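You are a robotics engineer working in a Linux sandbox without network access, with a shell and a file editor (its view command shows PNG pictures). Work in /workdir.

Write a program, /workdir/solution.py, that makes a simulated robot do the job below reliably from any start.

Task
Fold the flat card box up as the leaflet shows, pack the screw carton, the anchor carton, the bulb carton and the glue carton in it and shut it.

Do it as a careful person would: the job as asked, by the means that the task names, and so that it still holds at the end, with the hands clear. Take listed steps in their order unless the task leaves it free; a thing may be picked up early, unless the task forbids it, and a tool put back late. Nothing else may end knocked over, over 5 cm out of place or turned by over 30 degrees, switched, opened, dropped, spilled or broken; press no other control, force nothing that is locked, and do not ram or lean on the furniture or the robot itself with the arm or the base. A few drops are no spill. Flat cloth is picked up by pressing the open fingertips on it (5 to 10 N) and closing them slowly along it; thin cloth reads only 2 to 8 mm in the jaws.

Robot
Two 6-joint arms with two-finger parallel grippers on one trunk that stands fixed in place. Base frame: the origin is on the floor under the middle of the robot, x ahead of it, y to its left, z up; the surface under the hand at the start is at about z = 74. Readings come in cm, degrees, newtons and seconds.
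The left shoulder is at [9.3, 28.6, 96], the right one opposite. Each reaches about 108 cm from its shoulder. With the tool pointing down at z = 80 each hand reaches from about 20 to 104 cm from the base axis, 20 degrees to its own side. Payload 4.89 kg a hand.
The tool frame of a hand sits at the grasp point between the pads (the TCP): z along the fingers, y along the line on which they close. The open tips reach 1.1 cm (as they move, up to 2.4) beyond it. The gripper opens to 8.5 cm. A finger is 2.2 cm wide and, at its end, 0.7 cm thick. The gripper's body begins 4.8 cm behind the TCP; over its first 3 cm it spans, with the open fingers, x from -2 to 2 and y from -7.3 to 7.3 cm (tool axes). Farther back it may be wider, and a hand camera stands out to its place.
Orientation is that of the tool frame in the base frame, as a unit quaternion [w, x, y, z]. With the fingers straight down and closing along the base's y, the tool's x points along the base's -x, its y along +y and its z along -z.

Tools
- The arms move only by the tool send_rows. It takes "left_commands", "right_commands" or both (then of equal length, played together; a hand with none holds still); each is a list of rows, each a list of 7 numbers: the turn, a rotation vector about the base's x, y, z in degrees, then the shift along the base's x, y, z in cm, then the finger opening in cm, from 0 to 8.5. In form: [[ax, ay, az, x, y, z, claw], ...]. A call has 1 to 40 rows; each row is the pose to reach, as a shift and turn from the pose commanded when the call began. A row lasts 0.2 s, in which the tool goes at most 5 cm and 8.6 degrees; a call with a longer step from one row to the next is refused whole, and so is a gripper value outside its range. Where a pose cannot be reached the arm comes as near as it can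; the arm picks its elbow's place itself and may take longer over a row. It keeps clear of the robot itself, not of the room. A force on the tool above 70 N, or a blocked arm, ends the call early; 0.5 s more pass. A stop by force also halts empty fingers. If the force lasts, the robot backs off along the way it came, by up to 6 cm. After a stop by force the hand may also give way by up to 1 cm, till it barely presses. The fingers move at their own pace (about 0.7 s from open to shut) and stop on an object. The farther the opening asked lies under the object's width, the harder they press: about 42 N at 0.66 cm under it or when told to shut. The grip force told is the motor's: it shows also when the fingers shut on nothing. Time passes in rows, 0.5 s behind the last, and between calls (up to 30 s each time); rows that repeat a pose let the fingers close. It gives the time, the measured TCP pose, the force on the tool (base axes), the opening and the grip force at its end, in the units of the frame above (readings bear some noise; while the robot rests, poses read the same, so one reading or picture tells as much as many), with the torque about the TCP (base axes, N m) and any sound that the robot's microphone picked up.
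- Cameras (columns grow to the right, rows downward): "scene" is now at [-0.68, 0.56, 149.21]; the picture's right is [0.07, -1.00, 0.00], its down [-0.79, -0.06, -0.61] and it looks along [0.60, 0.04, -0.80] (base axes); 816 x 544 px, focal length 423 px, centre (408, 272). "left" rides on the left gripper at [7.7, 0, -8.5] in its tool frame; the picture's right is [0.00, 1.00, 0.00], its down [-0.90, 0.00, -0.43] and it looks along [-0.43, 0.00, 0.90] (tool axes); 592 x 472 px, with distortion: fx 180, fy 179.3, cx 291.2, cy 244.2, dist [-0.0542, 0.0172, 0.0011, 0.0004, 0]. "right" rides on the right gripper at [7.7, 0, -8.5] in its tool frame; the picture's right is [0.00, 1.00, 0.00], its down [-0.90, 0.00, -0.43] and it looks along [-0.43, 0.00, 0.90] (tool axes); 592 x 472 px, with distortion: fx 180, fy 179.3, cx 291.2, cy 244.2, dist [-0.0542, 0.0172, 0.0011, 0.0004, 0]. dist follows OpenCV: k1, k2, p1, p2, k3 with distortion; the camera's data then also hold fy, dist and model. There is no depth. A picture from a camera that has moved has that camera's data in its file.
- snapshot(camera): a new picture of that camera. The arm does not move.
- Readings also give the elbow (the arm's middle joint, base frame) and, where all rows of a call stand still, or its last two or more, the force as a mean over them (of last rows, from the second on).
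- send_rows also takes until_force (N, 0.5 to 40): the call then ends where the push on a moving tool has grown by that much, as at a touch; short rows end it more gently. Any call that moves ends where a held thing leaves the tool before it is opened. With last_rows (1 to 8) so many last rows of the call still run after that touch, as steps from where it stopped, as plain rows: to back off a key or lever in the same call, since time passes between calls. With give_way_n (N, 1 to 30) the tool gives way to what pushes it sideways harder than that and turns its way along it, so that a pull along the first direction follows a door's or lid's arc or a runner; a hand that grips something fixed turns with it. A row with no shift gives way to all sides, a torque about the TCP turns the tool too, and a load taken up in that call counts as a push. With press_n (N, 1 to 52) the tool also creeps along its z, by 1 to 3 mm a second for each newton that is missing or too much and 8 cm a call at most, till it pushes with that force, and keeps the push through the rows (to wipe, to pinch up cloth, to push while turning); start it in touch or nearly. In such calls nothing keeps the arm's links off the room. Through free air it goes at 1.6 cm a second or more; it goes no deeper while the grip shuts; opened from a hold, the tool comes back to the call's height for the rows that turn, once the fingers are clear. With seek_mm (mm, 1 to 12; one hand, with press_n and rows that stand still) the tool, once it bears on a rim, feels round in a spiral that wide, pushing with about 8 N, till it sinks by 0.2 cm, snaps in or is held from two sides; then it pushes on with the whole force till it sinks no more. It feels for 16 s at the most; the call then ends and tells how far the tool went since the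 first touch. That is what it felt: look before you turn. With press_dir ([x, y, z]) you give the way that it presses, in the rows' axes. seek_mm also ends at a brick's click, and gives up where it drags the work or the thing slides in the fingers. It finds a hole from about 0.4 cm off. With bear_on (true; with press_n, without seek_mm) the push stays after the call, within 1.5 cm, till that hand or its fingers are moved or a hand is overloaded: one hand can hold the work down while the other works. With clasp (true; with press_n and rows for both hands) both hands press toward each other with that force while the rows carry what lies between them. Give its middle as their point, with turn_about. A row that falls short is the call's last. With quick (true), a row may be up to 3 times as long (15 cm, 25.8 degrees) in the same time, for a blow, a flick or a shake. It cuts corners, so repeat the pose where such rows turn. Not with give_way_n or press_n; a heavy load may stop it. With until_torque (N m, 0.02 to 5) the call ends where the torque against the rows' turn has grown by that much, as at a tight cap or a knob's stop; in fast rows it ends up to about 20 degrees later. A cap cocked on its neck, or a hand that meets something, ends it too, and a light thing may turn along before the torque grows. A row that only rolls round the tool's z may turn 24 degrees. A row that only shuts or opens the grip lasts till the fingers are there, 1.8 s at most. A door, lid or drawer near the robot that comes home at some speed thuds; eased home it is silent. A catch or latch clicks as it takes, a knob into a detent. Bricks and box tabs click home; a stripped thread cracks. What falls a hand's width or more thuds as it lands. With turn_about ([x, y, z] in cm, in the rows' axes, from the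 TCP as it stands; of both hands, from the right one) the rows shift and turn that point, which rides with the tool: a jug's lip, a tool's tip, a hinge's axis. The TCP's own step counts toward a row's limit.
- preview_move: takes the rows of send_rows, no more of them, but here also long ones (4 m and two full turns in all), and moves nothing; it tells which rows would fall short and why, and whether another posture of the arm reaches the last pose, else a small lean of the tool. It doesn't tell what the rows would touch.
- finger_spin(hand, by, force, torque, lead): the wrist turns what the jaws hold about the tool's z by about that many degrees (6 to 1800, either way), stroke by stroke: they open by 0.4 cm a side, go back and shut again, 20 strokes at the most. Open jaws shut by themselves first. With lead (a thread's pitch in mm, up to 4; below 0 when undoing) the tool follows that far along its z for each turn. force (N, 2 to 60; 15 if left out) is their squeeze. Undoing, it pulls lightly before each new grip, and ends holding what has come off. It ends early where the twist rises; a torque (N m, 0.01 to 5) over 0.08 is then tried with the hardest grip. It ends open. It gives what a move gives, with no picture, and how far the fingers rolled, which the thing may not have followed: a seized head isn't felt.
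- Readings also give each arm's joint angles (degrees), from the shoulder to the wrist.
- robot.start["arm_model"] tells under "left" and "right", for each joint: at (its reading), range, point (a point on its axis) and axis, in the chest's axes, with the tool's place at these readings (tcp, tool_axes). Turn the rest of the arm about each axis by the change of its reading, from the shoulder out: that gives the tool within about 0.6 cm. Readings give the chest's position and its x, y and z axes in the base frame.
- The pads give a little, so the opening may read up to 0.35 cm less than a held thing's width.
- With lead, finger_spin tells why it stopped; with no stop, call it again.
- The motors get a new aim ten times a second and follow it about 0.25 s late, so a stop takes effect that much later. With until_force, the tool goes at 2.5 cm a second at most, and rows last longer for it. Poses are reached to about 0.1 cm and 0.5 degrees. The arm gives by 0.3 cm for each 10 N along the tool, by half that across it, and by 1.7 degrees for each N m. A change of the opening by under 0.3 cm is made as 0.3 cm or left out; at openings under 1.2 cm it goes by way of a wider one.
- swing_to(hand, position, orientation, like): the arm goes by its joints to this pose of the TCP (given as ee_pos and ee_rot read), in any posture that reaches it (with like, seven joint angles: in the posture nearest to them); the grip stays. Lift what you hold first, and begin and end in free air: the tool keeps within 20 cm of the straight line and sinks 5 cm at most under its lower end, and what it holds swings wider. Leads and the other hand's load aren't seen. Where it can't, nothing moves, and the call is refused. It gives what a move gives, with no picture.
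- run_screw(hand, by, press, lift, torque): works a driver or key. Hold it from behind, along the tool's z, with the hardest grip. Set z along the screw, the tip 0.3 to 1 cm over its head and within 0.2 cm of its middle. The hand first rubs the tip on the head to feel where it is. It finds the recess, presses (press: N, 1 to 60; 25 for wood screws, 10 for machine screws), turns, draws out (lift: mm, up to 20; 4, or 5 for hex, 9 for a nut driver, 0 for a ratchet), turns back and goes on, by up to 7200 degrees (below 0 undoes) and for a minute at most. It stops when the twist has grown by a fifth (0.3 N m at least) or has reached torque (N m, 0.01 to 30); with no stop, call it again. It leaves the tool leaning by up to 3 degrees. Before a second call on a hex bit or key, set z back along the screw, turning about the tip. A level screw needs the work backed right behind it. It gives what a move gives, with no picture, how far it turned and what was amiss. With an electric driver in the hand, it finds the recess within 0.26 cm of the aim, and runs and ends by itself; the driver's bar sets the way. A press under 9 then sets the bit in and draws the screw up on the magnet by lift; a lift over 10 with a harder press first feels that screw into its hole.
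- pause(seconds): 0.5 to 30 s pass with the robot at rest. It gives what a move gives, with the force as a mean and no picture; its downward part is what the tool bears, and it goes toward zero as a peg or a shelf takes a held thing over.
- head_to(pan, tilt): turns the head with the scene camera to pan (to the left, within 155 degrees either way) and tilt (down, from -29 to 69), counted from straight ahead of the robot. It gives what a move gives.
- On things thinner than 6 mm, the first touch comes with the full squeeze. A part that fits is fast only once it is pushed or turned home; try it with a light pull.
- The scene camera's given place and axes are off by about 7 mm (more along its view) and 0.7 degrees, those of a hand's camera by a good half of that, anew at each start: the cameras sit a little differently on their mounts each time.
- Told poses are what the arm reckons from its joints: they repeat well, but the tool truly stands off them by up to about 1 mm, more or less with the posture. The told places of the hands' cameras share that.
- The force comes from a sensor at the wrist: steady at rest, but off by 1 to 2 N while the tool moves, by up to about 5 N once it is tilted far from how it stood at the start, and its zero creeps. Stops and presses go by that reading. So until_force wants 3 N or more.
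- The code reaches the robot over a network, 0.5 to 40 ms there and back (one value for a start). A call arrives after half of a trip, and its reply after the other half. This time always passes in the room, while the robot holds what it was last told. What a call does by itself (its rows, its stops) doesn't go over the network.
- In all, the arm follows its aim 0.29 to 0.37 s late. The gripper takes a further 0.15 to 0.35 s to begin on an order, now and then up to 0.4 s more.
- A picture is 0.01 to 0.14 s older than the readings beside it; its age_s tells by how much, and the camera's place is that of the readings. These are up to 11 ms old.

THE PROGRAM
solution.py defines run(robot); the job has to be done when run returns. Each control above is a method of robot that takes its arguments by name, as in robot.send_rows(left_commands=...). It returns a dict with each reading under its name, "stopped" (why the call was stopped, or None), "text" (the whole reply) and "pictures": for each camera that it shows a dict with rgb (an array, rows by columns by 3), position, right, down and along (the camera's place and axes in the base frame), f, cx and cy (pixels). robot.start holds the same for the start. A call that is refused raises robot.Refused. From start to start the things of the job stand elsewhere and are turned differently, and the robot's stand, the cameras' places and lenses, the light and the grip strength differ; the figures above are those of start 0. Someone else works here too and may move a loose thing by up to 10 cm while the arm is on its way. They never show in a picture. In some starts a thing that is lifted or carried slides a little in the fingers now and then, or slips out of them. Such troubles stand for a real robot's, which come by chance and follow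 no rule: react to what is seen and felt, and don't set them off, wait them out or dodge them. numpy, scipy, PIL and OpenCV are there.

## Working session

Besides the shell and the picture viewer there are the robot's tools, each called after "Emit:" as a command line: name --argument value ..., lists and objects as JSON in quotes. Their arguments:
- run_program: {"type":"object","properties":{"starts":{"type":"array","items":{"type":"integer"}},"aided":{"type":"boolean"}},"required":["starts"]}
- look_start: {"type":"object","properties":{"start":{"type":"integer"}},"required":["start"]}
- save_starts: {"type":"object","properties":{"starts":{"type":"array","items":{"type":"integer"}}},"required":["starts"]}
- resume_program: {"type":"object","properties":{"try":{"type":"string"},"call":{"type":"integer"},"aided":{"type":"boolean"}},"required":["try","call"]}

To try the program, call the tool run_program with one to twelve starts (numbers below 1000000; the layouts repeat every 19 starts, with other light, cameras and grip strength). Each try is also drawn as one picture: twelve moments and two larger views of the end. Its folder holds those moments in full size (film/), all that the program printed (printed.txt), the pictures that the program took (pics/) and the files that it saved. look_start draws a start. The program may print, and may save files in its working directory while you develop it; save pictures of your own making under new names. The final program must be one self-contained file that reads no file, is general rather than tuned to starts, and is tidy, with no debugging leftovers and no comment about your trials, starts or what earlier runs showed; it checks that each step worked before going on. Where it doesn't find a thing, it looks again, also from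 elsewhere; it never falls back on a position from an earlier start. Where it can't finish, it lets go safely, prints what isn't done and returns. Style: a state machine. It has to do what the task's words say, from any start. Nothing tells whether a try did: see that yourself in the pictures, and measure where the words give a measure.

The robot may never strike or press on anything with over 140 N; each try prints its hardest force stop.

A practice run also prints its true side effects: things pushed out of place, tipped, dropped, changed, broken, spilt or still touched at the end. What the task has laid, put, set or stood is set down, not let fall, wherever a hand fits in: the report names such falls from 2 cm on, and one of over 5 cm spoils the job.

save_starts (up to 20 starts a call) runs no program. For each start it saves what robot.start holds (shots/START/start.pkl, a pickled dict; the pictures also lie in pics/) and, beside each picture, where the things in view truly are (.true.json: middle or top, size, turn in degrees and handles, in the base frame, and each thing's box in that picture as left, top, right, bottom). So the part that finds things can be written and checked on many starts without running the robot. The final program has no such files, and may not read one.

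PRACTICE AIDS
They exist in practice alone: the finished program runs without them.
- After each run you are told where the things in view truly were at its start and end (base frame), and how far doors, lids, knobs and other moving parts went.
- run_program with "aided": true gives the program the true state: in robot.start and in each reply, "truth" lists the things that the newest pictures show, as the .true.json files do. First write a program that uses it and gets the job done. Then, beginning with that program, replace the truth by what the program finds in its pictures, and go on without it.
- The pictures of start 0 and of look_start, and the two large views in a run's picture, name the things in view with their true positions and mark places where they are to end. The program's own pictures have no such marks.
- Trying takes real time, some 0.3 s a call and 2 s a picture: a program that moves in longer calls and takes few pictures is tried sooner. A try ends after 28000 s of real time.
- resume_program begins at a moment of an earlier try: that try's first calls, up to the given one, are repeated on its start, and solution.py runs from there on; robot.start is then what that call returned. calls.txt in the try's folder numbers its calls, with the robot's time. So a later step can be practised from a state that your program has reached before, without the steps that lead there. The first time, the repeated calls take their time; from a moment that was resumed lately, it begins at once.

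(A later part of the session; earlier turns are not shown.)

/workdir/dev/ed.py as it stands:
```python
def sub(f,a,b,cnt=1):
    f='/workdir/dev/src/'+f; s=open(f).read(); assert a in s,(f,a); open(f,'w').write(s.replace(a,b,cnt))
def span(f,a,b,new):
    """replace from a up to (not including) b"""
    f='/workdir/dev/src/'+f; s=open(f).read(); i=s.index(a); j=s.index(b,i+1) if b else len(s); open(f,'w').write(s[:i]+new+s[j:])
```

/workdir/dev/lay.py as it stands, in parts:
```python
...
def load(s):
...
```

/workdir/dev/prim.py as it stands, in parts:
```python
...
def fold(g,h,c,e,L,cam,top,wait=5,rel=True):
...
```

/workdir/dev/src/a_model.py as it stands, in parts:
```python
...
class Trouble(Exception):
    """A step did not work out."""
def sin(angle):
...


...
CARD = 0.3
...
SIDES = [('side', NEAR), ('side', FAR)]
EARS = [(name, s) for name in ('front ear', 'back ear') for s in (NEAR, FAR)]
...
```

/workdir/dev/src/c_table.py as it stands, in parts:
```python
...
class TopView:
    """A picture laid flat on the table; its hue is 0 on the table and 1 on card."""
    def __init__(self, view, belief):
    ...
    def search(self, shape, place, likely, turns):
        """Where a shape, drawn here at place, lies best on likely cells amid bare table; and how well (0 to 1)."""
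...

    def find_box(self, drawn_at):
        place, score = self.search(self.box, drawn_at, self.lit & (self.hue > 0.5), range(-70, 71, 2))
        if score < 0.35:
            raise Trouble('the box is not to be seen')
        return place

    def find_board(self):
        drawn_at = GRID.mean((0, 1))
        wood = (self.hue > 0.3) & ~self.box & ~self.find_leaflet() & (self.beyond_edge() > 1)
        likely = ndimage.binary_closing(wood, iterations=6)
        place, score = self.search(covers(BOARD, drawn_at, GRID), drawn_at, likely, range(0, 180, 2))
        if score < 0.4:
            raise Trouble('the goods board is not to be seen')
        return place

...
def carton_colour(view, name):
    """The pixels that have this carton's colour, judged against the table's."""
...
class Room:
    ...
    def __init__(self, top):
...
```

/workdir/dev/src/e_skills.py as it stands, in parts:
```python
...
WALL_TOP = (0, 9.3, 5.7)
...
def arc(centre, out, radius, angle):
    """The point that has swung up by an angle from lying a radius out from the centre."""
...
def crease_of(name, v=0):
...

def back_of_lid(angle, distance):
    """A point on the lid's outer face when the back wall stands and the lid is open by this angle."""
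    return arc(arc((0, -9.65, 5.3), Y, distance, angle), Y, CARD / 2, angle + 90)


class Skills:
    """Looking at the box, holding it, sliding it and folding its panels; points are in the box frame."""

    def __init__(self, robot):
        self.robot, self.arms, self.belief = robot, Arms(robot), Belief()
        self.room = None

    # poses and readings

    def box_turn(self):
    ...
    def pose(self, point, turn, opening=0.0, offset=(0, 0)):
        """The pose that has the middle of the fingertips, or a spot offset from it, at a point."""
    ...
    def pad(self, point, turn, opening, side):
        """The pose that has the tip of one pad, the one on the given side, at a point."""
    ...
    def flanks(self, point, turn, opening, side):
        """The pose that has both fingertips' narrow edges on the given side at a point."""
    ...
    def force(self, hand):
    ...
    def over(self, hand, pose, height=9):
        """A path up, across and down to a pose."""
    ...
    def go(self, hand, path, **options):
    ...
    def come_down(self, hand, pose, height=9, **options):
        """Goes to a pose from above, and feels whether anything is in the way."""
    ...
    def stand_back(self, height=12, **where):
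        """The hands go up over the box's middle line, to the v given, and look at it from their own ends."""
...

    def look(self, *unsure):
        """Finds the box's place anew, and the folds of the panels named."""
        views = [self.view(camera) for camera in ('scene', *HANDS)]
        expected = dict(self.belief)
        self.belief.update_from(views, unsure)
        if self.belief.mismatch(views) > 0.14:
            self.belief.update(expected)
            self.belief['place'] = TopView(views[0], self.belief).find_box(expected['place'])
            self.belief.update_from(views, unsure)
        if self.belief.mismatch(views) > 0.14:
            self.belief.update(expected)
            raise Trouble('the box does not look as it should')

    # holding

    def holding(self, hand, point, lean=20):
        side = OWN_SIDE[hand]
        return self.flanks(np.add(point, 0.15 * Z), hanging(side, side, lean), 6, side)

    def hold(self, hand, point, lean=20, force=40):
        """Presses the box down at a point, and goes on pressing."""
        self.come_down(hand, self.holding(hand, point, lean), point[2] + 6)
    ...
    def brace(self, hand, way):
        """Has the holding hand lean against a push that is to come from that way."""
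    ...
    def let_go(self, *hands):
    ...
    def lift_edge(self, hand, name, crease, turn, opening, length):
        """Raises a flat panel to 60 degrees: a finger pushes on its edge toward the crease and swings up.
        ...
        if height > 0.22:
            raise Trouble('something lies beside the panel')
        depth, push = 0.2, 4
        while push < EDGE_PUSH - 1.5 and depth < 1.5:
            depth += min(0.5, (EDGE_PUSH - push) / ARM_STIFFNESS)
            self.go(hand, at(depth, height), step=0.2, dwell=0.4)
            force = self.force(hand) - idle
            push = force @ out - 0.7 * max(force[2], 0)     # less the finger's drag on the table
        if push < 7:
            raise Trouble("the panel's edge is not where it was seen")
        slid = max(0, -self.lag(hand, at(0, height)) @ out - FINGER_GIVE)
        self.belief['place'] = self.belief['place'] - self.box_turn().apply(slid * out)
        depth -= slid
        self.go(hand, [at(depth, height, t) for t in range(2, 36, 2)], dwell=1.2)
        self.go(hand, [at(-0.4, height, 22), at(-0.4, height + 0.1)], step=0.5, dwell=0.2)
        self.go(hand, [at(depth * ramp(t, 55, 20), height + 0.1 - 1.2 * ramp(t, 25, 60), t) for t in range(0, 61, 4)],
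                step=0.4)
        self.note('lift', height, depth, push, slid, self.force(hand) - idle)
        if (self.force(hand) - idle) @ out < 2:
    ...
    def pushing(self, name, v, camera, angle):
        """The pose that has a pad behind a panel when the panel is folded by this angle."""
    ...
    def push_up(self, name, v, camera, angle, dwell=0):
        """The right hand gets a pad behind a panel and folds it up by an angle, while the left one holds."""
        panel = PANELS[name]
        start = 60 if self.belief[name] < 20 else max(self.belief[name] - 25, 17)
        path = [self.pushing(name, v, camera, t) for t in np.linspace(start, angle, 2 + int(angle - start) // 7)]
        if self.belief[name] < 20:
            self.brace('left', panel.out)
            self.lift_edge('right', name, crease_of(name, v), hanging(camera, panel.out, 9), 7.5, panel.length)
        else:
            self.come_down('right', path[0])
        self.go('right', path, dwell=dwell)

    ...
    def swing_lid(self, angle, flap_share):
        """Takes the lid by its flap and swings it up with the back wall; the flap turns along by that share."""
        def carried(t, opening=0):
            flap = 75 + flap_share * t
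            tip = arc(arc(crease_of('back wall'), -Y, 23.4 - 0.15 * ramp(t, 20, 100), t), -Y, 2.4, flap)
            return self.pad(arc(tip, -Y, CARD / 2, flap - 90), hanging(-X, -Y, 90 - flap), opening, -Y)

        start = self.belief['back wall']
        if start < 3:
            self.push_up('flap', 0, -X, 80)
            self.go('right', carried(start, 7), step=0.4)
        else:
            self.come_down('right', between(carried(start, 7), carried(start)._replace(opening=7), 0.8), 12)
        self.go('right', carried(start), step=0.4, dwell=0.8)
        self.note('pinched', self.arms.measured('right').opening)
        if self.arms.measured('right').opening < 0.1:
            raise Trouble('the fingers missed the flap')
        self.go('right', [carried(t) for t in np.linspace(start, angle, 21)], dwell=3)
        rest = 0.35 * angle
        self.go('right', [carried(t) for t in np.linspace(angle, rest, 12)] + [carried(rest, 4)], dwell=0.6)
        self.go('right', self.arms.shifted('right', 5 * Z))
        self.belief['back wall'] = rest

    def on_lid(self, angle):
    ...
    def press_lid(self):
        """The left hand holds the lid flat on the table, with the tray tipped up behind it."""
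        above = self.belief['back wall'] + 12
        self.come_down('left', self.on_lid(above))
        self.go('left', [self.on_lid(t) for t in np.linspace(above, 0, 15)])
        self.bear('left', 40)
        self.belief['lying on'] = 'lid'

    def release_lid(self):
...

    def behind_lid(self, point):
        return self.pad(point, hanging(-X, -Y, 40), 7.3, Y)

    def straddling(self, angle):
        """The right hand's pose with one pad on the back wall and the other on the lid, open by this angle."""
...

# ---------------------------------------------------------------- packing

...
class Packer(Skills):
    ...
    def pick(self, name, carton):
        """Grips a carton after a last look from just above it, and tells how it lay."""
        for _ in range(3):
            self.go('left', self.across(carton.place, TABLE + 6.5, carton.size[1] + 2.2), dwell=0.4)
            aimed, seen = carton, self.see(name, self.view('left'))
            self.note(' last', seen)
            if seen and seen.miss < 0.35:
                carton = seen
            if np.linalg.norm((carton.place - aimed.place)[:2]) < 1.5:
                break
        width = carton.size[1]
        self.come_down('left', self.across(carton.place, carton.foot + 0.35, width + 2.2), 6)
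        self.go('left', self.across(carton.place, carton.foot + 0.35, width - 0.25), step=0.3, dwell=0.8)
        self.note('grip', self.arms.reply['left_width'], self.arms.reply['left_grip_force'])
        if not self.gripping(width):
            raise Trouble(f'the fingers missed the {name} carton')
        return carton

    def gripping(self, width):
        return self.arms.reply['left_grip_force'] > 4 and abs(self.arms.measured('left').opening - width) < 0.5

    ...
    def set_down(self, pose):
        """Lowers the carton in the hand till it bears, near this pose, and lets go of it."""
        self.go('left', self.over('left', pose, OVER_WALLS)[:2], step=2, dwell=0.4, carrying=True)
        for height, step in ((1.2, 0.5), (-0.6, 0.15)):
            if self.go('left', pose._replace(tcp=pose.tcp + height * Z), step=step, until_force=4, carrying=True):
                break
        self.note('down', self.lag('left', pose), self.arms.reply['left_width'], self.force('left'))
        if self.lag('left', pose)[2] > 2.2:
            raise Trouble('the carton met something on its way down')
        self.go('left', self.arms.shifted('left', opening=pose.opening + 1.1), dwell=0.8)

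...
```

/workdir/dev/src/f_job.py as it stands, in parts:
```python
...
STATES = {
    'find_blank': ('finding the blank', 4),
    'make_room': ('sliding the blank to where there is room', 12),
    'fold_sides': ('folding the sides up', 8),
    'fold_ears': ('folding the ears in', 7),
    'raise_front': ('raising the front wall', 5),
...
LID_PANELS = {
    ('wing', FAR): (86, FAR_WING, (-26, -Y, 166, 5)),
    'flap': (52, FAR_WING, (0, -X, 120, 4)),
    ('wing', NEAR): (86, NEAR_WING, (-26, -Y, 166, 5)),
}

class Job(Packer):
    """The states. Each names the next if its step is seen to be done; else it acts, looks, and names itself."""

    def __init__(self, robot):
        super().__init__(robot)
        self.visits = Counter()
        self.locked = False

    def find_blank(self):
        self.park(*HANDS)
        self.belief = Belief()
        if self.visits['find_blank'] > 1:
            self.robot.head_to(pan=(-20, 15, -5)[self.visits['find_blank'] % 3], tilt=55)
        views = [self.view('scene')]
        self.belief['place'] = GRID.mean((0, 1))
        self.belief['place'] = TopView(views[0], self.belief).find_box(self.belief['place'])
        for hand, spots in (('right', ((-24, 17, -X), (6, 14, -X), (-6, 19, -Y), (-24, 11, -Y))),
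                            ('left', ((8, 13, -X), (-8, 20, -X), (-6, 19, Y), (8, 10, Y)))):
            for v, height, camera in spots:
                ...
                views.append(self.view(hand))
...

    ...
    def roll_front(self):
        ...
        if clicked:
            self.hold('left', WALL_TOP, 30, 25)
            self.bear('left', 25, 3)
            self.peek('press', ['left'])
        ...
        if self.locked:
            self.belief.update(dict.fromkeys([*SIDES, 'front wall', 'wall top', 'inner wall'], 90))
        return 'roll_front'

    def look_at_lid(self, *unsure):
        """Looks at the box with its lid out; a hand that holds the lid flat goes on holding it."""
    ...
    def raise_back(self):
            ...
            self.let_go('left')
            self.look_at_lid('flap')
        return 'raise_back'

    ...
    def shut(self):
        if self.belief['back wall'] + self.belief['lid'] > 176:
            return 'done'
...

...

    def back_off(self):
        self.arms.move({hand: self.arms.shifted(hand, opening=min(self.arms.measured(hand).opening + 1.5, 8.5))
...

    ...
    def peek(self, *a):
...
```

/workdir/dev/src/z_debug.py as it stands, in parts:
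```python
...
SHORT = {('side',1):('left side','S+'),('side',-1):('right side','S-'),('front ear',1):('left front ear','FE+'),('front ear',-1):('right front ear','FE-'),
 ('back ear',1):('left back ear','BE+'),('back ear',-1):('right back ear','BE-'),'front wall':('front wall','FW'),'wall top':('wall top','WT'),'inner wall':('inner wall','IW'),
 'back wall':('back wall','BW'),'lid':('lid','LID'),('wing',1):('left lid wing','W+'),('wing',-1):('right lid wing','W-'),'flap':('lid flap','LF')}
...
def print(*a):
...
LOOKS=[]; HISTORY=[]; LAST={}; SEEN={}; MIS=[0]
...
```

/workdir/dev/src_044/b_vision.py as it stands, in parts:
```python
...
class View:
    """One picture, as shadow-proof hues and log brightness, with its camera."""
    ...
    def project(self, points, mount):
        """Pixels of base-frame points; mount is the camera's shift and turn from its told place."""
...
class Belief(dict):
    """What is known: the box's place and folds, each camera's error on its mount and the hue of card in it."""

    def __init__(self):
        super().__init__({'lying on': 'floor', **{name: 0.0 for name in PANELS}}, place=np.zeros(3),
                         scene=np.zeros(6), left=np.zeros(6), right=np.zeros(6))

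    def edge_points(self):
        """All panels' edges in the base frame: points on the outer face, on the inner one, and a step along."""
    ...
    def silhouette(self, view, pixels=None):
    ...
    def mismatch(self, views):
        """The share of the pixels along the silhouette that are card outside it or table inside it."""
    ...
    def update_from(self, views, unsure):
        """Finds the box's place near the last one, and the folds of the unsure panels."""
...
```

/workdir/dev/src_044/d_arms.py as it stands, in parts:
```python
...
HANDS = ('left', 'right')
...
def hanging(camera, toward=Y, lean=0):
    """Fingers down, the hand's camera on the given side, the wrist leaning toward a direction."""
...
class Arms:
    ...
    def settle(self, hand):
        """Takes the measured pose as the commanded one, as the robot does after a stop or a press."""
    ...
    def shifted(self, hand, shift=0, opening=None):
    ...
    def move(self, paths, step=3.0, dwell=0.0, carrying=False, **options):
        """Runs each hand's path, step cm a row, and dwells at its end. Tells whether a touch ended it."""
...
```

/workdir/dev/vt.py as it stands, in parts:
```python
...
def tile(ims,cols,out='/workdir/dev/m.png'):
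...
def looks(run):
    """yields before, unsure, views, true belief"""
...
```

```bash
cd /workdir/dev; ./L 046 | cut -c1-220 | sed -n '/##### 046_start16/,$p' | awk '/== raise_front/{f=1} f' | head -150
```

```text
== raise_front #129 t=291
   lift 0.09 0.84 16.64 0 (-0.9,5.5,1.2)
  look #152 (45.6,-15.4,-13.1) m0.05 FW=51 IW=7/14 
== roll_front #152 t=351
  . up #157 L (0,2,-0) 4.64 R (-4,2,39) 6.53 FW=86 WT=60 IW=16
  . shut #164 L (0,-1,4) 0.91 R (-4,2,40) 6.53 FW=90 WT=71 IW=109
   ! #166 ['heard: click, click']
   rocked 0.91
  . press #172 L (-3,-3,25) 6.27 R (-3,3,39) 6.53 WT=85 IW=94
  look #178 (45.7,-15.3,-13) m0.03 FW=93/90 
== raise_back #178 t=406
   lift 0.07 0.70 18.04 0 (-2,-5.2,0.9)
   pinched 0.29
  look #204 (45.6,-15.6,-12.5) m0.04 BW=34 LF=10/24 
== fold_lid_panels #204 t=474
  look #212 (45.6,-15.7,-12.5) tilt28 m0.10 BW=28 LF=10/23 
   lift 0.00 0.91 14.13 0.00 (7.6,-0.25,1.2)
   over (0.55,-1.1,5.8)
  look #230 (45.6,-15.8,-12.8) tilt28 m0.11 W+=96 LF=10/23 
Setback in folding the lid's wings and flap: the panel's edge is not where it was seen
== recover #238 t=550
  look #248 (45.8,-15.4,-12.6) m0.02 LID=-4 LF=23 
== raise_back #248 t=571
== fold_lid_panels #248 t=571
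  look #256 (45.8,-15.5,-12.9) tilt27 m0.13 
   over (0.18,-2.1,3.6)
  look #265 (45.8,-15.5,-12.9) tilt27 m0.47 LF=66 the box does not look as it should
Setback in folding the lid's wings and flap: the box does not look as it should
== recover #265 t=612
  look #275 (45.7,-15.4,-12.8) m0.02 BW=26 LF=39/66 
== raise_back #275 t=632
== fold_lid_panels #275 t=632
  look #283 (45.7,-15.4,-12.8) tilt24 m0.47 LF=39/66 the box does not look as it should
Setback in folding the lid's wings and flap: the box does not look as it should
== recover #283 t=648
  look #293 (45.8,-15.4,-12.6) m0.01 LF=67 
== raise_back #293 t=668
== fold_lid_panels #293 t=668
   goal (50.5,-8,-6) (1.2,-7.4)
  look #304 (50.5,-8,-6.3) m0.04 
  look #312 (50.5,-8,-6.2) tilt24 m0.14 
   lift 0.02 0.81 14.17 0 (-9.6,0.76,4)
   over (-1.6,0.63,4.8)
  look #330 (50.5,-8.1,-6.2) tilt24 m0.14 W-=97 
  look #338 (50.4,-7.8,-6.3) m0.05 
== pack #338 t=767
   screw (33.1,30.5,51.8) f74.9 h4.0 m1.66
   screw None
   screw None
   screw None
   screw (34.5,30,36.9) f74.9 h2.0 m0.28
    last (34.2,30,38.3) f74.9 h2.0 m0.23
   grip 3.97 4.70
  look #359 (50.4,-7.8,-6.3) m0.04 
   down (-0.05,-0.05,-0.17) 3.97 (0.88,-1.6,1.5)
   screw (47.2,-11.6,83.9) f74.3 h2.0 m0.24
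   bulb (43.8,19.1,43.8) f74.9 h2.6 m0.09
    last (43.8,19.1,43.7) f74.9 h2.6 m0.08
   grip 2.56 6.60
  look #376 (50.4,-7.8,-6.3) m0.04 
   down (-0,-0.03,-0.16) 2.56 (0.9,-0.91,1.1)
   bulb (53.3,-12,84.6) f74.3 h2.6 m0.10
   anchor (39.1,24.5,41.1) f74.9 h2.0 m0.10
    last (39.1,24.6,41) f74.9 h2.0 m0.11
   grip 3.97 5.10
  look #393 (50.4,-7.8,-6.4) m0.04 
   down (0.03,0.02,-0.23) 3.97 (0.49,-0.75,0.5)
   anchor (53.6,-4.4,84.7) f74.3 h2.0 m0.09
   glue (48.5,13.7,38.2) f74.9 h1.8 m0.11
    last (48.5,13.7,38.3) f74.9 h1.8 m0.12
   grip 2.75 4.10
  look #410 (50.4,-7.8,-6.3) m0.05 
   down (0.04,0.04,-0.07) 2.75 (1.3,-1.2,1.8)
   glue (47.5,-4.4,84.8) f74.3 h1.8 m0.05
== shut #416 t=905
  look #427 (50.5,-7.2,-6.1) m0.05 LID=41 LF=36/66 
  look #431 (50.4,-7,-6.3) m0.06 LID=71 LF=66 
  . tuck #435 L (-0,2,-0) 6.00 R (-1,-1,4) 6.72 LF=106
  . 10 #438 L (-0,3,-2) 6.00 R (-1,-0,8) 6.80 LID=74 LF=108
  . 0 #442 L (1,-1,-0) 6.00 R (-2,-1,6) 6.48 LID=85 LF=51
  look #447 (50.5,-7,-5.4) off(0.01,0.07,-0.82) m0.10 BW=90/52 LID=2/49 LF=90/53 
  look #458 (50.7,-3.7,-6.3) off(-0.02,0.17,0.62) m0.12 BW=90/66 LID=26/58 LF=53 
  look #462 (50.7,-3.7,-6.3) off(0.03,6.4,0.94) m0.45 BW=90/66 LID=70/58 the box does not look as it should
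Setback in shutting the lid: the box does not look as it should
== recover #462 t=972
   ! #468 ['right hand out of reach, approached as far as the arm can: row 25 (row 25: the arm would meet the other arm; short by 3.1 cm and 1']
Setback in shutting the lid: a move ended early: out of reach
   ! #474 ['right hand out of reach, approached as far as the arm can: row 26 (row 26: the arm would meet the other arm; short by 3.0 cm and 1']
Setback in shutting the lid: a move ended early: out of reach
   ! #476 ['right hand out of reach, approached as far as the arm can: row 1 (row 1: the arm would meet the other arm; short by 0.4 cm and 0.0']
Setback in shutting the lid: a move ended early: out of reach
   ! #478 ['right hand out of reach, approached as far as the arm can: row 1 (row 1: the arm would meet the other arm; short by 0.4 cm and 0.0']
Setback in shutting the lid: a move ended early: out of reach
   ! #480 ['right hand out of reach, approached as far as the arm can: row 2 (row 2: the arm would meet the other arm; short by 0.4 cm and 0.0']
Setback in shutting the lid: a move ended early: out of reach
   ! #486 ['right hand out of reach, approached as far as the arm can: row 17 (row 17: the arm would meet the other arm; short by 2.1 cm and 2']
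Setback in shutting the lid: a move ended early: out of reach
   ! #492 ['stopped in row 15 (left hand): the arm was blocked (arm near the other arm); the commanded pose is now the measured one']
Setback in shutting the lid: a move ended early: stopped in row 15 (left hand): the arm was blocked (arm near the other arm); the commanded pose is now the measured one
   ! #498 ['right hand out of reach, approached as far as the arm can: row 14 (row 14: the arm would meet the other arm; short by 0.7 cm and 1']
Setback in shutting the lid: a move ended early: out of reach
   ! #504 ['right hand out of reach, approached as far as the arm can: row 14 (row 14: the arm would meet the other arm; short by 1.1 cm and 1']
Setback in shutting the lid: a move ended early: out of reach
   ! #510 ['right hand out of reach, approached as far as the arm can: row 14 (row 14: the arm would meet the other arm; short by 1.8 cm and 2']
Setback in shutting the lid: a move ended early: out of reach
   ! #516 ['right hand out of reach, approached as far as the arm can: row 14 (row 14: the arm would meet the other arm; short by 1.4 cm and 1']
Setback in shutting the lid: a move ended early: out of reach
   ! #522 ['right hand out of reach, approached as far as the arm can: row 14 (row 14: the arm would meet the other arm; short by 1.4 cm and 1']
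Setback in shutting the lid: a move ended early: out of reach
   ! #528 ['right hand out of reach, approached as far as the arm can: row 14 (row 14: the arm would meet the other arm; short by 1.7 cm and 2']
Setback in shutting the lid: a move ended early: out of reach
   ! #534 ['right hand out of reach, approached as far as the arm can: row 14 (row 14: the arm would meet the other arm; short by 1.5 cm and 1']
Setback in shutting the lid: a move ended early: out of reach
   ! #540 ['right hand out of reach, approached as far as the arm can: row 14 (row 14: the arm would meet the other arm; short by 1.2 cm and 1']
Setback in shutting the lid: a move ended early: out of reach
   ! #546 ['right hand out of reach, approached as far as the arm can: row 14 (row 14: the arm would meet the other arm; short by 1.4 cm and 1']
Setback in shutting the lid: a move ended early: out of reach
   ! #552 ['right hand out of reach, approached as far as the arm can: row 14 (row 14: the arm would meet the other arm; short by 1.1 cm and 1']
Setback in shutting the lid: a move ended early: out of reach
Not done: shutting the lid
END #556 t=1190
```

```bash
cd /workdir/dev; cat vt.py; tail -25 e_close.py | cut -c1-220; tail -14 ../runs/033*/printed.txt | cut -c1-260
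```

```text
import pickle,glob,time
for f in sorted(glob.glob('/workdir/dev/src/[a-y]_*.py')): exec(compile(open(f).read(),f,'exec'))
def draw(B,v,span=3,sc=1.5):
    im=cv2.resize(np.ascontiguousarray(v.picture['rgb'][:,:,::-1]),None,fx=sc,fy=sc,interpolation=cv2.INTER_CUBIC)
    P=lambda p:tuple(((p+0.5)*sc-0.5).round().astype(int).tolist())
    for p in v.project(B.edge_points()[1],B[v.camera]): cv2.circle(im,P(p),0,(255,0,0),-1)
    for p in B.match_outline(v,span)[2]: cv2.circle(im,P(p),1,(0,255,0),-1)
    return im
def tile(ims,cols,out='/workdir/dev/m.png'):
    H=max(i.shape[0] for i in ims);W=max(i.shape[1] for i in ims)
    ims=[cv2.copyMakeBorder(i,0,H-i.shape[0],0,W-i.shape[1],0) for i in ims]
    while len(ims)%cols: ims.append(ims[0]*0)
    cv2.imwrite(out,np.vstack([np.hstack(ims[i:i+cols]) for i in range(0,len(ims),cols)]))
np.set_printoptions(precision=2,suppress=True,linewidth=200)
def true_place(truth):
    T={t['name']:t for t in truth}; b=T['flat card box']; yaw=(b['yaw']+360)%360-180
    M={'left side':(9.15,0),'right side':(-9.15,0),'front wall':(0,9.65),'back wall':(0,-9.65)}
    if abs(T.get('flat card box back wall',{'now':9})['now'])<.5: M['lid']=(0,-14.77)
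    if 'lid' in M and abs(T.get('flat card box lid',{'now':9})['now'])<.5: M['lid flap']=(0,-33.06)
    A=[(0,0)];B=[b['centre'][:2]]
    for k,m in M.items():
        if 'flat card box '+k in T: A.append(m);B.append(T['flat card box '+k]['pivot'][:2])
    A=np.array(A,float);B=np.array(B,float)
    if len(A)>2:
        a=A-A.mean(0);bb=B-B.mean(0); yaw=np.degrees(np.arctan2((a[:,0]*bb[:,1]-a[:,1]*bb[:,0]).sum(),(a*bb).sum()))
    return np.r_[B.mean(0)-placed([*A.mean(0),0],(0,0,yaw))[:2],yaw]
import os,re
_z=open('/workdir/dev/src/z_debug.py').read(); exec(_z[_z.index('SHORT ='):_z.index('def print')]); exec(_z[_z.index('def true_place'):_z.index('class Spy')].replace('true_place','true_place_T')); exec(_z[_z.index('def folds_of'):_z.index('def changed')])
def looks(run):
    """yields before, unsure, views, true belief"""
    d=glob.glob(f'/workdir/runs/{run}*')[0]; LOOKS,STATES,shots=pickle.load(open(d+'/dev.pkl','rb'))
    files=sorted(glob.glob(d+'/pics/*.png'),key=lambda f:int(os.path.basename(f).split('_')[0]))[-len(shots):]; F={s[0]:f for s,f in zip(shots,files)}
    HUE={}
    for before,unsure,ss,after in LOOKS:
        V=[];T={}
        for n,c,p,tr in ss:
            assert c in F[n]; V.append(View(c,{**p,'rgb':cv2.imread(F[n])[:,:,::-1]})); T.update({t['name']:t for t in tr})
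        B=Belief(); B.update(after)
        for n,c,p,tr in shots:
            if n<=ss[-1][0]: B.update(folds_of({t['name']:t for t in tr}))
        if 'flat card box' in T: B['place']=true_place_T(T)
        A=Belief(); A.update(before)
        if not HUE: HUE.update({('hue',v.camera):B.card_hue(v) for v in V})
        A.update(HUE); B.update(HUE)
        yield ss[-1][0],A,unsure,V,B
def run(robot):
    g=Rig(robot); g.setframe([48.85,-5.2,74],5.65)
    rl=lean(Y,30)*down(Y); K=lambda v,z:g.P((0,v,z),rl,6,(-1.1,0,0))
    def B(v,z,w=7.3,l=40):
        r=lean(-Y,l)*down(-X); return g.P((0,v,z),r,w,pad(r,Y,w))
    def lid(al,d=6,za=3.8):
        v=-9.65+d*cosd(al)-0.15*sind(al); z=5.3+d*sind(al)+0.15*cosd(al)
        return B(v,z,np.hypot(v+9.85,z-za),np.degrees(np.arctan2(z-za,v+9.85)))
    S=lambda t:g.say(t,['right','left','scene'])
    g.go(left=g.rel('left',(0,1,2)),step=1); g.sync('left'); g.go(left=K(13,9.5)); S('free')
    g.go(right=[lid(a) for a in (35,25,16)],step=0.5,hold=2); S('16')
    g.go(left=[K(10.5,8.6),K(9.2,7.9),K(8.15,7.55)],step=0.4,hold=2); S('tuck')
    g.go(right=lid(8),step=0.2,hold=2); S('8')
    g.go(left=K(11,9),hold=2); S('off')
    g.go(right=lid(0),step=0.2,hold=2); S('0')
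    g.go(left=[K(9,11),K(5,11),K(5,8)]); g.go(left=K(5,6),step=0.2,until_force=15); S('press')
    g.go(left=g.rel('left',(0,0,0)),hold=30); S('held')
    g.go(right=g.rel('right',(0,-3,5)),hold=2); S('roff')
    g.go(left=g.rel('left',(0,3,5)),hold=2); S('loff')
    robot.pause(seconds=20); S('later')
```

```bash
cd /workdir/dev; ls ../runs/033*/; cat ../runs/033*/log.txt | cut -c1-250 | tail -12; cat > t5.py <<'E'
from vt import *
ims=[]
for n,A,unsure,V,B in looks('046_start16'):
    if n in (230,265,312,330,427,431,447):
        print(n,[round(B.mismatch([v]),2) for v in V],round(B.mismatch(V),2))
    if n in (265,431):
        for v in V:
            im=np.ascontiguousarray(v.picture['rgb'][:,:,::-1]).copy(); m=B.silhouette(v)
            cv2.drawContours(im,cv2.findContours(m,cv2.RETR_LIST,cv2.CHAIN_APPROX_NONE)[0],-1,(0,255,0),1)
            ims.append(cv2.resize(im[:472,100:692] if v.camera=='scene' else im,None,fx=.8,fy=.8,interpolation=cv2.INTER_AREA))
tile(ims,3)
E
python t5.py
```

```text
calls.txt
film
film.png
log.txt
pics
printed.txt
solution.py
free #5 t=359 L(-0.03,13.98,8.86)F(0.2,2.0,0.1) R(-0.01,-7.64,8.09)F(0.3,-0.3,3.2) LS=91 RS=91 LBE=90 RBE=90 FW=90 WT=92 IW=88 BW=90 LID=40 LW=93 RW=94 LF=63 box[0.  0.7 0.1] y-174 t0
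16 #9 t=361 L(-0.03,13.96,8.85)F(0.2,2.1,-0.1) R(0.07,-6.92,5.46)F(-0.2,0.1,3.4) LS=91 RS=91 LBE=90 RBE=90 FW=90 WT=92 BW=90 LID=69 LW=93 RW=94 LF=63 box[0.  1.  0.1] y-174 t0
tuck #13 t=365 L(-0.00,9.19,7.02)F(0.6,4.6,0.0) R(0.08,-6.95,5.46)F(0.2,-1.6,3.0) LS=91 RS=91 RBE=90 FW=90 WT=92 BW=89 LID=72 LW=93 RW=94 LF=112 box[0.  0.7 0.1] y-174 t0
8 #17 t=367 L(-0.03,9.20,6.92)F(0.2,5.0,-2.9) R(0.08,-6.84,5.37)F(-1.5,-1.1,10.9) LS=91 RS=91 RBE=89 FW=90 WT=92 BW=86 LID=80 LW=93 RW=94 LF=113 box[0.  0.7 0.1] y-174 t0
off #21 t=368 L(-0.00,11.96,8.41)F(-0.1,2.4,-0.6) R(0.08,-6.83,5.03)F(0.4,-1.0,4.1) LS=91 RS=91 RBE=90 FW=89 WT=92 BW=88 LID=83 LW=93 RW=94 LF=92 box[0.  0.7 0.1] y-174 t0
0 #25 t=370 L(-0.00,11.95,8.41)F(-0.1,2.4,-0.7) R(0.11,-6.76,4.65)F(0.4,-0.2,2.2) LS=91 RS=91 RBE=90 FW=89 WT=92 BW=89 LID=89 LW=93 RW=94 LF=90 box[0.  0.8 0.1] y-174 t0
press #30 t=374 L(0.01,5.98,5.38)F(0.0,2.4,0.6) R(0.08,-6.73,4.59)F(0.1,0.2,0.7) LS=91 RS=91 RFE=90 RBE=90 FW=90 WT=92 IW=88 BW=89 LID=93 RW=94 LF=87 box[0.  0.8 0.1] y-174 t0
held #34 t=381 L(0.01,5.98,5.38)F(0.2,2.8,0.0) R(0.08,-6.73,4.59)F(0.2,0.2,0.5) LS=91 RS=91 RFE=90 RBE=90 FW=90 WT=92 IW=88 BW=88 LID=94 RW=94 LF=85 box[0.  0.8 0.2] y-174 t0
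roff #38 t=382 L(0.00,5.97,5.38)F(0.1,2.5,0.0) R(0.04,-9.76,9.64)F(0.6,0.5,0.6) LS=91 RS=91 FW=90 WT=92 IW=88 BW=88 LID=94 RW=94 LF=85 box[0.  0.8 0.2] y-174 t0
loff #42 t=384 L(0.01,8.96,10.34)F(0.1,2.3,-0.3) R(0.05,-9.75,9.63)F(0.3,0.5,0.3) LS=91 RS=91 FW=90 WT=92 IW=88 BW=88 LID=94 RW=94 LF=85 box[0.  0.8 0.2] y-174 t0
later #45 t=384 L(0.01,8.96,10.34)F(0.1,2.3,-0.3) R(0.05,-9.75,9.63)F(0.3,0.5,0.3) LS=91 RS=91 FW=90 WT=92 IW=88 BW=88 LID=94 RW=94 LF=85 box[0.  0.8 0.2] y-174 t0
230 [np.float64(0.04), np.float64(0.09), np.float64(0.04)] 0.06
265 [np.float64(0.04), np.float64(0.08), np.float64(0.05)] 0.06
312 [np.float64(0.04), np.float64(0.08), np.float64(0.04)] 0.06
330 [np.float64(0.05), np.float64(0.06), np.float64(0.03)] 0.05
427 [np.float64(0.04), np.float64(0.07), np.float64(0.06)] 0.06
431 [np.float64(0.04), np.float64(0.06), np.float64(0.06)] 0.05
447 [np.float64(0.06), np.float64(0.08), np.float64(0.03)] 0.06
```

View /workdir/dev/m.png

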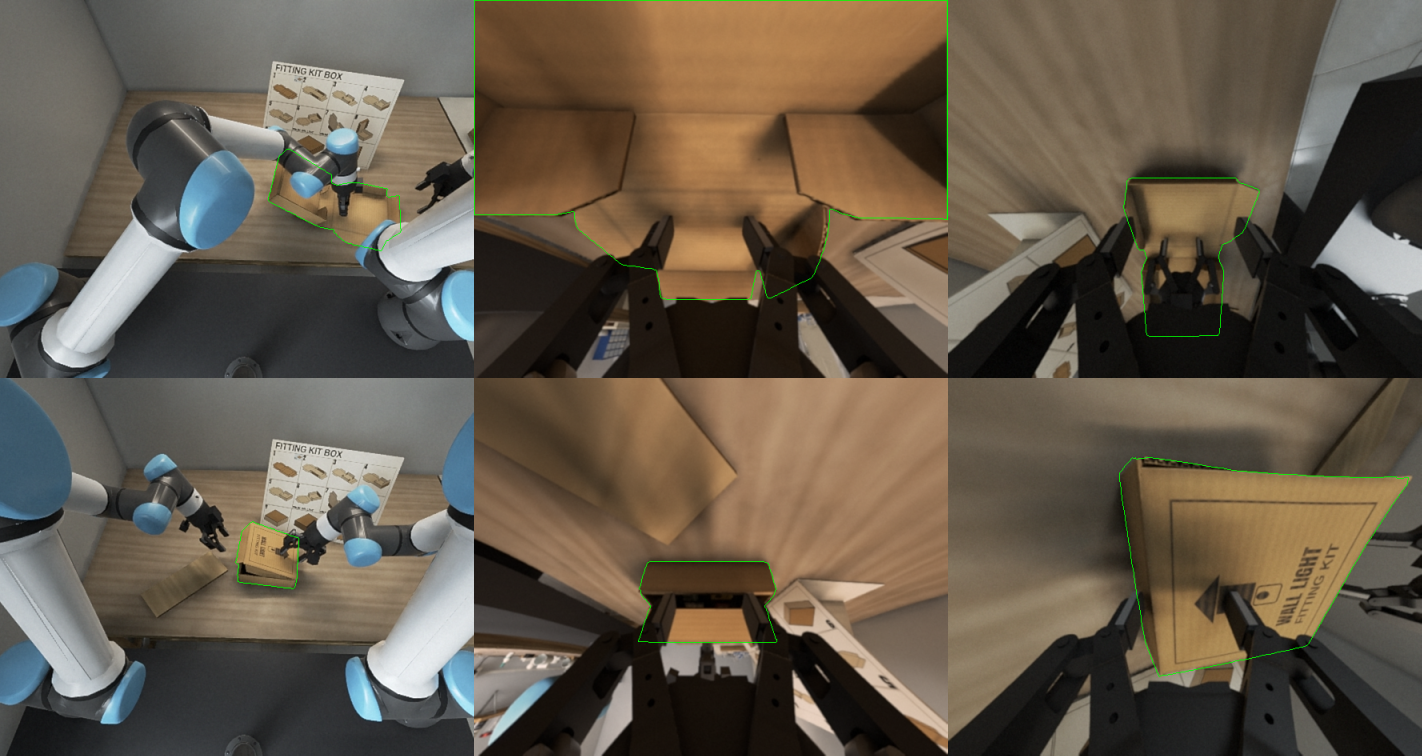

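```bash
cd /workdir/dev; cat > t5.py <<'E'
from vt import *
for n,A,unsure,V,B in looks('046_start16'):
    if n in (212,230,256,265,312,330,427,431,447):
        A.update_from(V,unsure)
        print(n,[float(round(A.mismatch([v]),2)) for v in V],round(A.mismatch(V),2),A['place']-B['place'],{SHORT[k][1]:(round(A[k]),round(B[k])) for k in SHORT if abs(A[k]-B[k])>2})
E
python t5.py
```

```text
212 [0.03, 0.14, 0.09] 0.1 [-0.05 -0.02  0.08] {'FE+': (92, 90), 'BE+': (94, 89), 'WT': (90, 85), 'IW': (90, 94), 'LF': (10, 23)}
230 [0.04, 0.17, 0.07] 0.11 [-0.   -0.08 -0.18] {'FE+': (92, 90), 'BE+': (94, 89), 'WT': (90, 85), 'IW': (90, 94), 'LF': (10, 23)}
256 [0.03, 0.25, 0.03] 0.13 [ 0.08  0.06 -0.3 ] {'FE+': (92, 90), 'BE+': (94, 89), 'WT': (90, 85), 'IW': (90, 94), 'BW': (32, 27), 'LID': (-4, 0)}
265 [0.04, 0.27, 0.03] 0.15 [ 0.12  0.08 -0.31] {'FE+': (92, 90), 'BE+': (94, 89), 'WT': (90, 85), 'IW': (90, 94), 'BW': (32, 27), 'LID': (-4, 0)}
312 [0.04, 0.25, 0.04] 0.14 [-0.02  0.04  0.02] {'FE+': (92, 90), 'BE+': (94, 89), 'WT': (90, 85), 'IW': (90, 94), 'BW': (27, 24), 'LID': (-2, 0)}
330 [0.05, 0.24, 0.03] 0.14 [-0.03 -0.01  0.08] {'FE+': (92, 90), 'BE+': (94, 89), 'WT': (90, 85), 'IW': (90, 94), 'BW': (27, 24), 'LID': (-2, 0)}
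427 [0.04, 0.08, 0.05] 0.05 [0.03 0.07 0.12] {'FE+': (92, 90), 'BE+': (94, 90), 'WT': (90, 93), 'IW': (90, 86), 'W-': (98, 95), 'LF': (36, 66)}
431 [0.04, 0.08, 0.05] 0.06 [-0.03  0.11 -0.02] {'FE+': (92, 90), 'BE+': (94, 90), 'WT': (90, 93), 'IW': (90, 86), 'W-': (98, 95)}
447 [0.1, 0.08, 0.14] 0.1 [-0.01 -0.07  0.82] {'FE+': (92, 90), 'BE+': (94, 89), 'WT': (90, 93), 'IW': (90, 86), 'BW': (90, 52), 'LID': (2, 49), 'W-': (98, 95), 'LF': (90, 53)}
```

```bash
cd /workdir/dev; python - <<'E'
from ed import *
# looking with guesses
span('e_skills.py',"    def look(self","    # holding",'''    def look(self, *unsure, guesses=({},)):
        """Finds the box's place anew, and the folds of the panels named, starting from each guess at them."""
        cameras = ('scene', 'right') if self.belief['lying on'] == 'lid' else ('scene', *HANDS)
        views = [self.view(camera) for camera in cameras]
        for anywhere in (False, True):
            beliefs = [Belief({**self.belief, **guess}) for guess in guesses]
            for belief in beliefs:
                if anywhere:
                    belief['place'] = TopView(views[0], belief).find_box(belief['place'], 40)[0]
                belief.update_from(views, unsure)
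            best = min(beliefs, key=lambda belief: belief.mismatch(views))
            if best.mismatch(views) < 0.14:
                self.belief = best
                return
        raise Trouble('the box does not look as it should')

''')
sub('b_vision.py',"    def __init__(self):\n        super().__init__({'lying on'","    def __init__(self, known=()):\n        super().__init__({'lying on'")
sub('b_vision.py',"right=np.zeros(6))\n","right=np.zeros(6))\n        self.update(known)\n")
span('c_table.py',"    def find_box(","    def find_board",'''    def find_box(self, drawn_at, turn):
        return self.search(self.box, drawn_at, self.lit & (self.hue > 0.5), range(-turn, turn + 1, 2))

''')
sub('f_job.py',"        self.belief['place'] = TopView(views[0], self.belief).find_box(self.belief['place'])\n","""        self.belief['place'], score = TopView(views[0], self.belief).find_box(self.belief['place'], 70)
        if score < 0.35:
            raise Trouble('the blank is not to be seen')
""")
# edge lifting
sub('e_skills.py',"""        if push < 7:
            raise Trouble("the panel's edge is not where it was seen")
""","""        if push < 7:
            return      # an edge that is off the table already rides up the pad by itself
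""")
span('e_skills.py',"        start = 60 if self.belief[name] < 20","        self.go('right', path, dwell=dwell)",'''        flat = self.belief[name] < 40
        start = 60 if flat else self.belief[name] - 25
        path = [self.pushing(name, v, camera, t) for t in np.linspace(start, angle, 2 + int(angle - start) // 7)]
        if flat:
            self.brace('left', panel.out)
            self.lift_edge('right', name, crease_of(name, v), hanging(camera, panel.out, 9), 7.5, panel.length)
        else:
            self.come_down('right', path[0]._replace(tcp=path[0].tcp + self.box_turn().apply(0.5 * (panel.out + Z))))
''')
# shutting
span('e_skills.py',"def back_of_lid","class Skills",'''def on_top(distance, swing, wall=90):
    """The point on the lid's outer face this far from its crease; swing is the lid's and the back wall's fold."""
    return arc(arc(arc(crease_of('back wall'), -Y, 5.15, wall), -Y, distance, swing), -Y, CARD / 2, swing - 90)


''')
span('e_skills.py',"    def behind_lid","# ---------------------------------------------------------------- packing",'''    def straddling(self, swing):
        """The right hand's pose with one pad on the upright back wall and the other on the lid."""
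        point = on_top(6, swing)
        _, v, z = point - (0, -9.85, 3.8)
        return self.pad(point, hanging(-X, -Y, np.degrees(np.arctan2(z, v))), np.hypot(v, z), Y)

    def bring_lid_over(self):
        """The right hand gets under the lid, pushes it up and over the tray, and keeps it there."""
        def behind(point):
            return self.pad(point, hanging(-X, -Y, 40), np.clip((point[2] - 1.5) / sin(40), 0, 7.3), Y)

        bent = max(self.belief['lid'], 0)
        points = [on_top(np.interp(swing, (90, 105, 120, 135), (16.4, 12, 9, 7)), swing, min(swing - bent, 90))
                  for swing in np.linspace(min(self.belief['back wall'] + bent - 7, 135), 135, 16)]
        self.hold('left', WALL_TOP, 30, 25)
        self.go('right', self.over('right', behind(points[0] - 5 * Y), 26))
        self.go('right', [behind(point) for point in points])
        self.go('right', self.straddling(144), step=0.5, dwell=2)
        self.go('left', [self.arms.shifted('left', self.box_turn().apply(shift)) for shift in ((0, 1, 1.5), (0, 8, 3))],
                step=1, dwell=0.6)
        self.arms.settle('left')
        self.belief.update({'back wall': 90, 'lid': 50})

    def tuck_flap(self):
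        """The left hand turns the flap down inside the front wall and guides it while the lid sinks."""
        def tucking(point):
            return self.flanks(point, hanging(Y, Y, 30), 6, -Y)

        crease = on_top(18.3, 90 + self.belief['lid'])
        path = [tucking(arc(crease, Y, 3.4, -slope)) for slope in np.linspace(5, 87, 8)]
        self.go('left', [tucking(crease + 7 * Y), path[0]], step=1)
        self.go('left', path, step=0.4, dwell=0.4)
        self.peek('tuck')
        for swing, point in ((170, (0, 8.1, 7.3)), (176, (0, 8.3, 6.7))):
            self.arms.move({'right': self.straddling(swing), 'left': tucking(point)}, step=0.2, dwell=0.4)
            self.peek(swing)
        self.go('left', tucking((0, 12, 9.5)), step=1)
        self.go('right', self.straddling(180), step=0.2, dwell=0.6)
        self.peek('shut')


''')
span('f_job.py',"        self.hold('left', WALL_TOP, 30, 25)\n        swing","    def back_off",'''        if self.belief['back wall'] + self.belief['lid'] < 150:
            self.bring_lid_over()
            self.look('lid')
        self.go('right', [self.straddling(swing) for swing in (144, 154, 164)], step=0.5, dwell=0.4)
        self.belief['lid'] = 70
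        self.look('lid')
        self.go('right', self.straddling(164))
        self.tuck_flap()
        flush = self.pose((0, 8.5, 5.3), hanging(Y), 6)
        self.go('left', self.over('left', flush)[:2])
        self.go('left', flush, step=0.3, until_force=12)
        self.peek('flush')
        self.go('right', self.arms.shifted('right', self.box_turn().apply(5 * Z - 3 * Y)), step=1)
        self.let_go('left')
        self.stand_back(20, left=22, right=-26)
        self.look('back wall', 'lid', guesses=(SHUT, SPRUNG_OPEN))
        return 'shut'

    def recover(self):
        """Lets go, finds the box and its folds anew, and names the state to go on from."""
        self.back_off()
        if not self.room:
            return 'find_blank'
        guesses = ({}, SHUT, SPRUNG_OPEN) if self.belief['lid'] > 20 else ({},)
        view = self.view('scene')
        finds = [TopView(view, Belief({**self.belief, **guess})).find_box(self.belief['place'], 40) for guess in guesses]
        place, score = max(finds, key=lambda find: find[1])
        if score < 0.35:
            raise Trouble('the box is not to be seen')
        self.belief['place'] = place
        if self.locked:
            self.stand_back(26, left=18, right=-36)
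            self.look('back wall', 'lid', *LID_PANELS, guesses=guesses)
            return 'raise_back'
        self.stand_back(14, left=13, right=-13)
        self.look(*SIDES, *EARS, 'front wall')
        return 'make_room'

''')
sub('f_job.py',"\n\nclass Job(","SHUT = {'back wall': 90, 'lid': 90, 'flap': 90}\nSPRUNG_OPEN = {'back wall': 52, 'lid': 49, 'flap': 60}\n\n\nclass Job(")
sub('f_job.py',"[*SIDES, 'front wall', 'wall top', 'inner wall'], 90","[*SIDES, *EARS, 'front wall', 'wall top', 'inner wall'], 90")
sub('f_job.py',"            self.look_at_lid('flap')\n","            self.look_at_lid('lid', 'flap')\n")
sub('e_skills.py',"        self.belief['back wall'] = rest\n","        self.belief.update({'back wall': rest, 'flap': max(self.belief['flap'], 22)})\n")
sub('e_skills.py',"self.arms.reply['left_grip_force'] > 4 and","self.arms.reply['left_grip_force'] > 1.5 and")
sub('e_skills.py',"width - 0.25)","width - 0.3)")
sub('e_skills.py',"self.arms.reply['left_width'], self.force('left'))","self.arms.reply['left_width'], self.arms.reply['left_grip_force'], self.force('left'))")
E
grep -n "back_of_lid" src/*; python build.py peek resume=046_start16:shut; ls ../runs/046_start16/pics | sed -n '125,150p' | tr '\n' ' '; grep -n snapshot ../runs/046_start16/calls.txt | awk -F: '$1>338 && $1<356' | cut -c1-80
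```

```text
resume /workdir/runs/046_start16 call 416
319_scene.json 319_scene.png 320_left.json 320_left.png 321_right.json 321_right.png 327_scene.json 327_scene.png 329_scene.json 329_scene.png 330_left.json 330_left.png 331_right.json 331_right.png 340_scene.json 340_scene.png 341_left.json 341_left.png 342_right.json 342_right.png 348_scene.json 348_scene.png 349_left.json 349_left.png 350_right.json 350_right.png 340:340 773.0 s snapshot
342:342 776.8 s snapshot
344:344 779.0 s snapshot
346:346 781.3 s snapshot
348:348 783.4 s snapshot
350:350 786.2 s snapshot
352:352 790.5 s snapshot
```

```bash
cd /workdir/dev; python - <<'E'
from ed import *
sub('f_job.py',"self.look_at_lid('lid', 'flap')","self.look_at_lid('flap')")
sub('e_skills.py',"        self.belief['lying on'] = 'lid'\n","        self.belief.update({'lying on': 'lid', 'lid': 0})\n")
E
python build.py peek resume=046_start16:shut; ls ../runs/046_start16/pics/*.png | sed -n '76,84p'
```

```text
resume /workdir/runs/046_start16 call 416
../runs/046_start16/pics/367_scene.png
../runs/046_start16/pics/368_left.png
../runs/046_start16/pics/369_right.png
../runs/046_start16/pics/375_scene.png
../runs/046_start16/pics/376_left.png
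../runs/046_start16/pics/377_right.png
../runs/046_start16/pics/379_scene.png
../runs/046_start16/pics/381_left.png
../runs/046_start16/pics/383_left.png
```

Emit:
resume_program --try "046_start16" --call 416 --aided true

```text
start 16: the program ran to its end; ended at 972 s after 44 calls; force stops 0; side effects: none; picture: runs/047_start16/film.png
truly, at the start (base frame, cm): flat card box middle [37.6, -9.3, 74.1], turned -160.0 degrees; screw carton middle [34.4, 30.0, 75.9], turned 38.0 degrees; flat card box inside top [37.6, -9.5, 74.3], turned -160.0 degrees; anchor carton middle [39.1, 24.5, 75.9], turned 41.0 degrees; bulb carton middle [43.9, 19.1, 76.2], turned 44.0 degrees; glue carton middle [48.6, 13.6, 75.8], turned 38.0 degrees; goods board middle [41.5, 21.8, 74.4], turned 41.0 degrees; flat card box left side middle [48.6, -5.2, 74.1], turned to 0.0 degrees (shut 90.0, open 0.0); flat card box left back ear middle [52.7, -16.7, 74.1], turned to 0.0 degrees (shut 90.0, open 0.0); box leaflet middle [72.4, -26.4, 87.3], turned -102.0 degrees; flat card box left front ear middle [44.3, 6.2, 74.1], turned to -0.0 degrees (shut 90.0, open 0.0); flat card box back wall middle [41.8, -20.8, 74.1], turned to -0.0 degrees (shut 90.0, open 0.0); flat card box left lid wing middle [56.0, -28.4, 74.1], turned to 0.0 degrees (shut 90.0, open 0.0); flat card box front wall middle [33.3, 2.2, 74.1], turned to -0.0 degrees (shut 90.0, open 0.0); flat card box wall top middle [32.3, 4.9, 74.1], turned to -0.0 degrees (shut 90.0, open 0.0); flat card box lid middle [45.8, -31.7, 74.1], turned to 0.0 degrees (shut 90.0, open 0.0)
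truly, at the end (base frame, cm): goods board middle [41.5, 21.9, 74.4], turned 41.0 degrees; flat card box back wall middle [49.6, -15.5, 76.7], turned to 87.5 degrees (shut 90.0, open 0.0); box leaflet middle [72.4, -26.4, 87.3], turned -102.0 degrees
truly, parts that move: flat card box left side turns from 90 (shut) to 0 (open) degrees: 0 at the start, 0 to 157.8 on the way, 89.9 at the end; flat card box left back ear turns from 90 (shut) to 0 (open) degrees: 0 at the start, -68.3 to 154.8 on the way, 89.3 at the end; flat card box left front ear turns from 90 (shut) to 0 (open) degrees: -0 at the start, -68.3 to 153.8 on the way, 89.6 at the end; flat card box back wall turns from 90 (shut) to 0 (open) degrees: -0 at the start, -0 to 90.5 on the way, 87.5 at the end; flat card box left lid wing turns from 90 (shut) to 0 (open) degrees: 0 at the start, 0 to 161.6 on the way, 94.1 at the end; flat card box front wall turns from 90 (shut) to 0 (open) degrees: -0 at the start, -0 to 90.6 on the way, 89.5 at the end; flat card box wall top turns from 90 (shut) to 0 (open) degrees: -0 at the start, -0 to 97.5 on the way, 94.6 at the end; flat card box lid turns from 90 (shut) to 0 (open) degrees: 0 at the start, -1.9 to 92.5 on the way, 92.5 at the end
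```

```bash
cd /workdir/dev; ./L
```

```text
10:38:58
##### 047_start16
== shut #416 t=0
  look #427 (50.5,-7,-5.9) m0.06 LID=47 
  look #431 (50.6,-5.9,-6) m0.06 LID=69 
  . tuck #436 L (1,3,0) 6.08 R (-2,-0,4) 6.72 BW=86 LID=76 LF=110 off(-0.03,0.23,0.14)
  . 170 #439 L (0,2,0) 6.08 R (0,-0,3) 6.72 LID=80 LF=103 off(-0.01,0.23,-0.25)
  . 176 #442 L (1,3,-2) 6.05 R (-2,-0,9) 6.53 LID=84 LF=99
  . shut #446 L (0,-0,0) 6.05 R (-1,0,3) 6.43 BW=88 LID=90 LF=89
  . flush #450 L (-0,-1,3) 6.05 R (-1,1,2) 6.43 FE-=90 LID=92 LF=87
  look #456 (50.6,-5.6,-6.1)  m0.04 BW=85 LID=91 
The box is folded, packed and shut.
END #460 t=972
```

```bash
cd /workdir/dev; python - <<'E'
from ed import *
sub('f_job.py',"self.belief['lid'] > 176","self.belief['lid'] > 171")
E
cat >> vt.py <<'E'
def shots_of(run):
    d=glob.glob(f'/workdir/runs/{run}*')[0]; LOOKS,STATES,shots=pickle.load(open(d+'/dev.pkl','rb'))
    files=sorted(glob.glob(d+'/pics/*.png'),key=lambda f:int(os.path.basename(f).split('_')[0]))[-len(shots):]
    return LOOKS[-1][3],[(n,c,p,tr,f) for (n,c,p,tr),f in zip(shots,files)],STATES
def view_of(s): return View(s[1],{**s[2],'rgb':cv2.imread(s[4])[:,:,::-1]})
E
cat > t5.py <<'E'
from vt import *
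B,S,_=shots_of('046_start16'); ims=[]
for s in S:
    if s[0] in (342,344,346,348,350,352):
        v=view_of(s); im=np.ascontiguousarray(v.picture['rgb'][:,:,::-1]).copy(); m=carton_colour(v,'screw').astype(np.uint8)
        c=v.project(np.array([34.4,30,76.9]),B[v.camera]).astype(int); print(s[0],c,im[c[1],c[0]][::-1],v.red[c[1],c[0]],v.yellow[c[1],c[0]])
        cv2.drawContours(im,cv2.findContours(m,cv2.RETR_LIST,cv2.CHAIN_APPROX_NONE)[0],-1,(0,255,0),1)
        im=cv2.copyMakeBorder(im,100,100,100,100,0)[c[1]+30:c[1]+170,c[0]:c[0]+200]
        ims.append(cv2.resize(im,None,fx=2,fy=2,interpolation=cv2.INTER_CUBIC))
tile(ims,3)
E
python t5.py
```

```text
342 [306 249] [196 178 166] 0.095677376 0.06784916
344 [325 287] [174 160 149] 0.08460903 0.06592941
346 [241 266] [189 174 165] 0.07972336 0.0530262
348 [270 291] [217 196 184] 0.09848881 0.062768936
350 [345 207] [160 149 140] 0.06790924 0.060186863
352 [293 253] [162 149 139] 0.07994795 0.06390381
```

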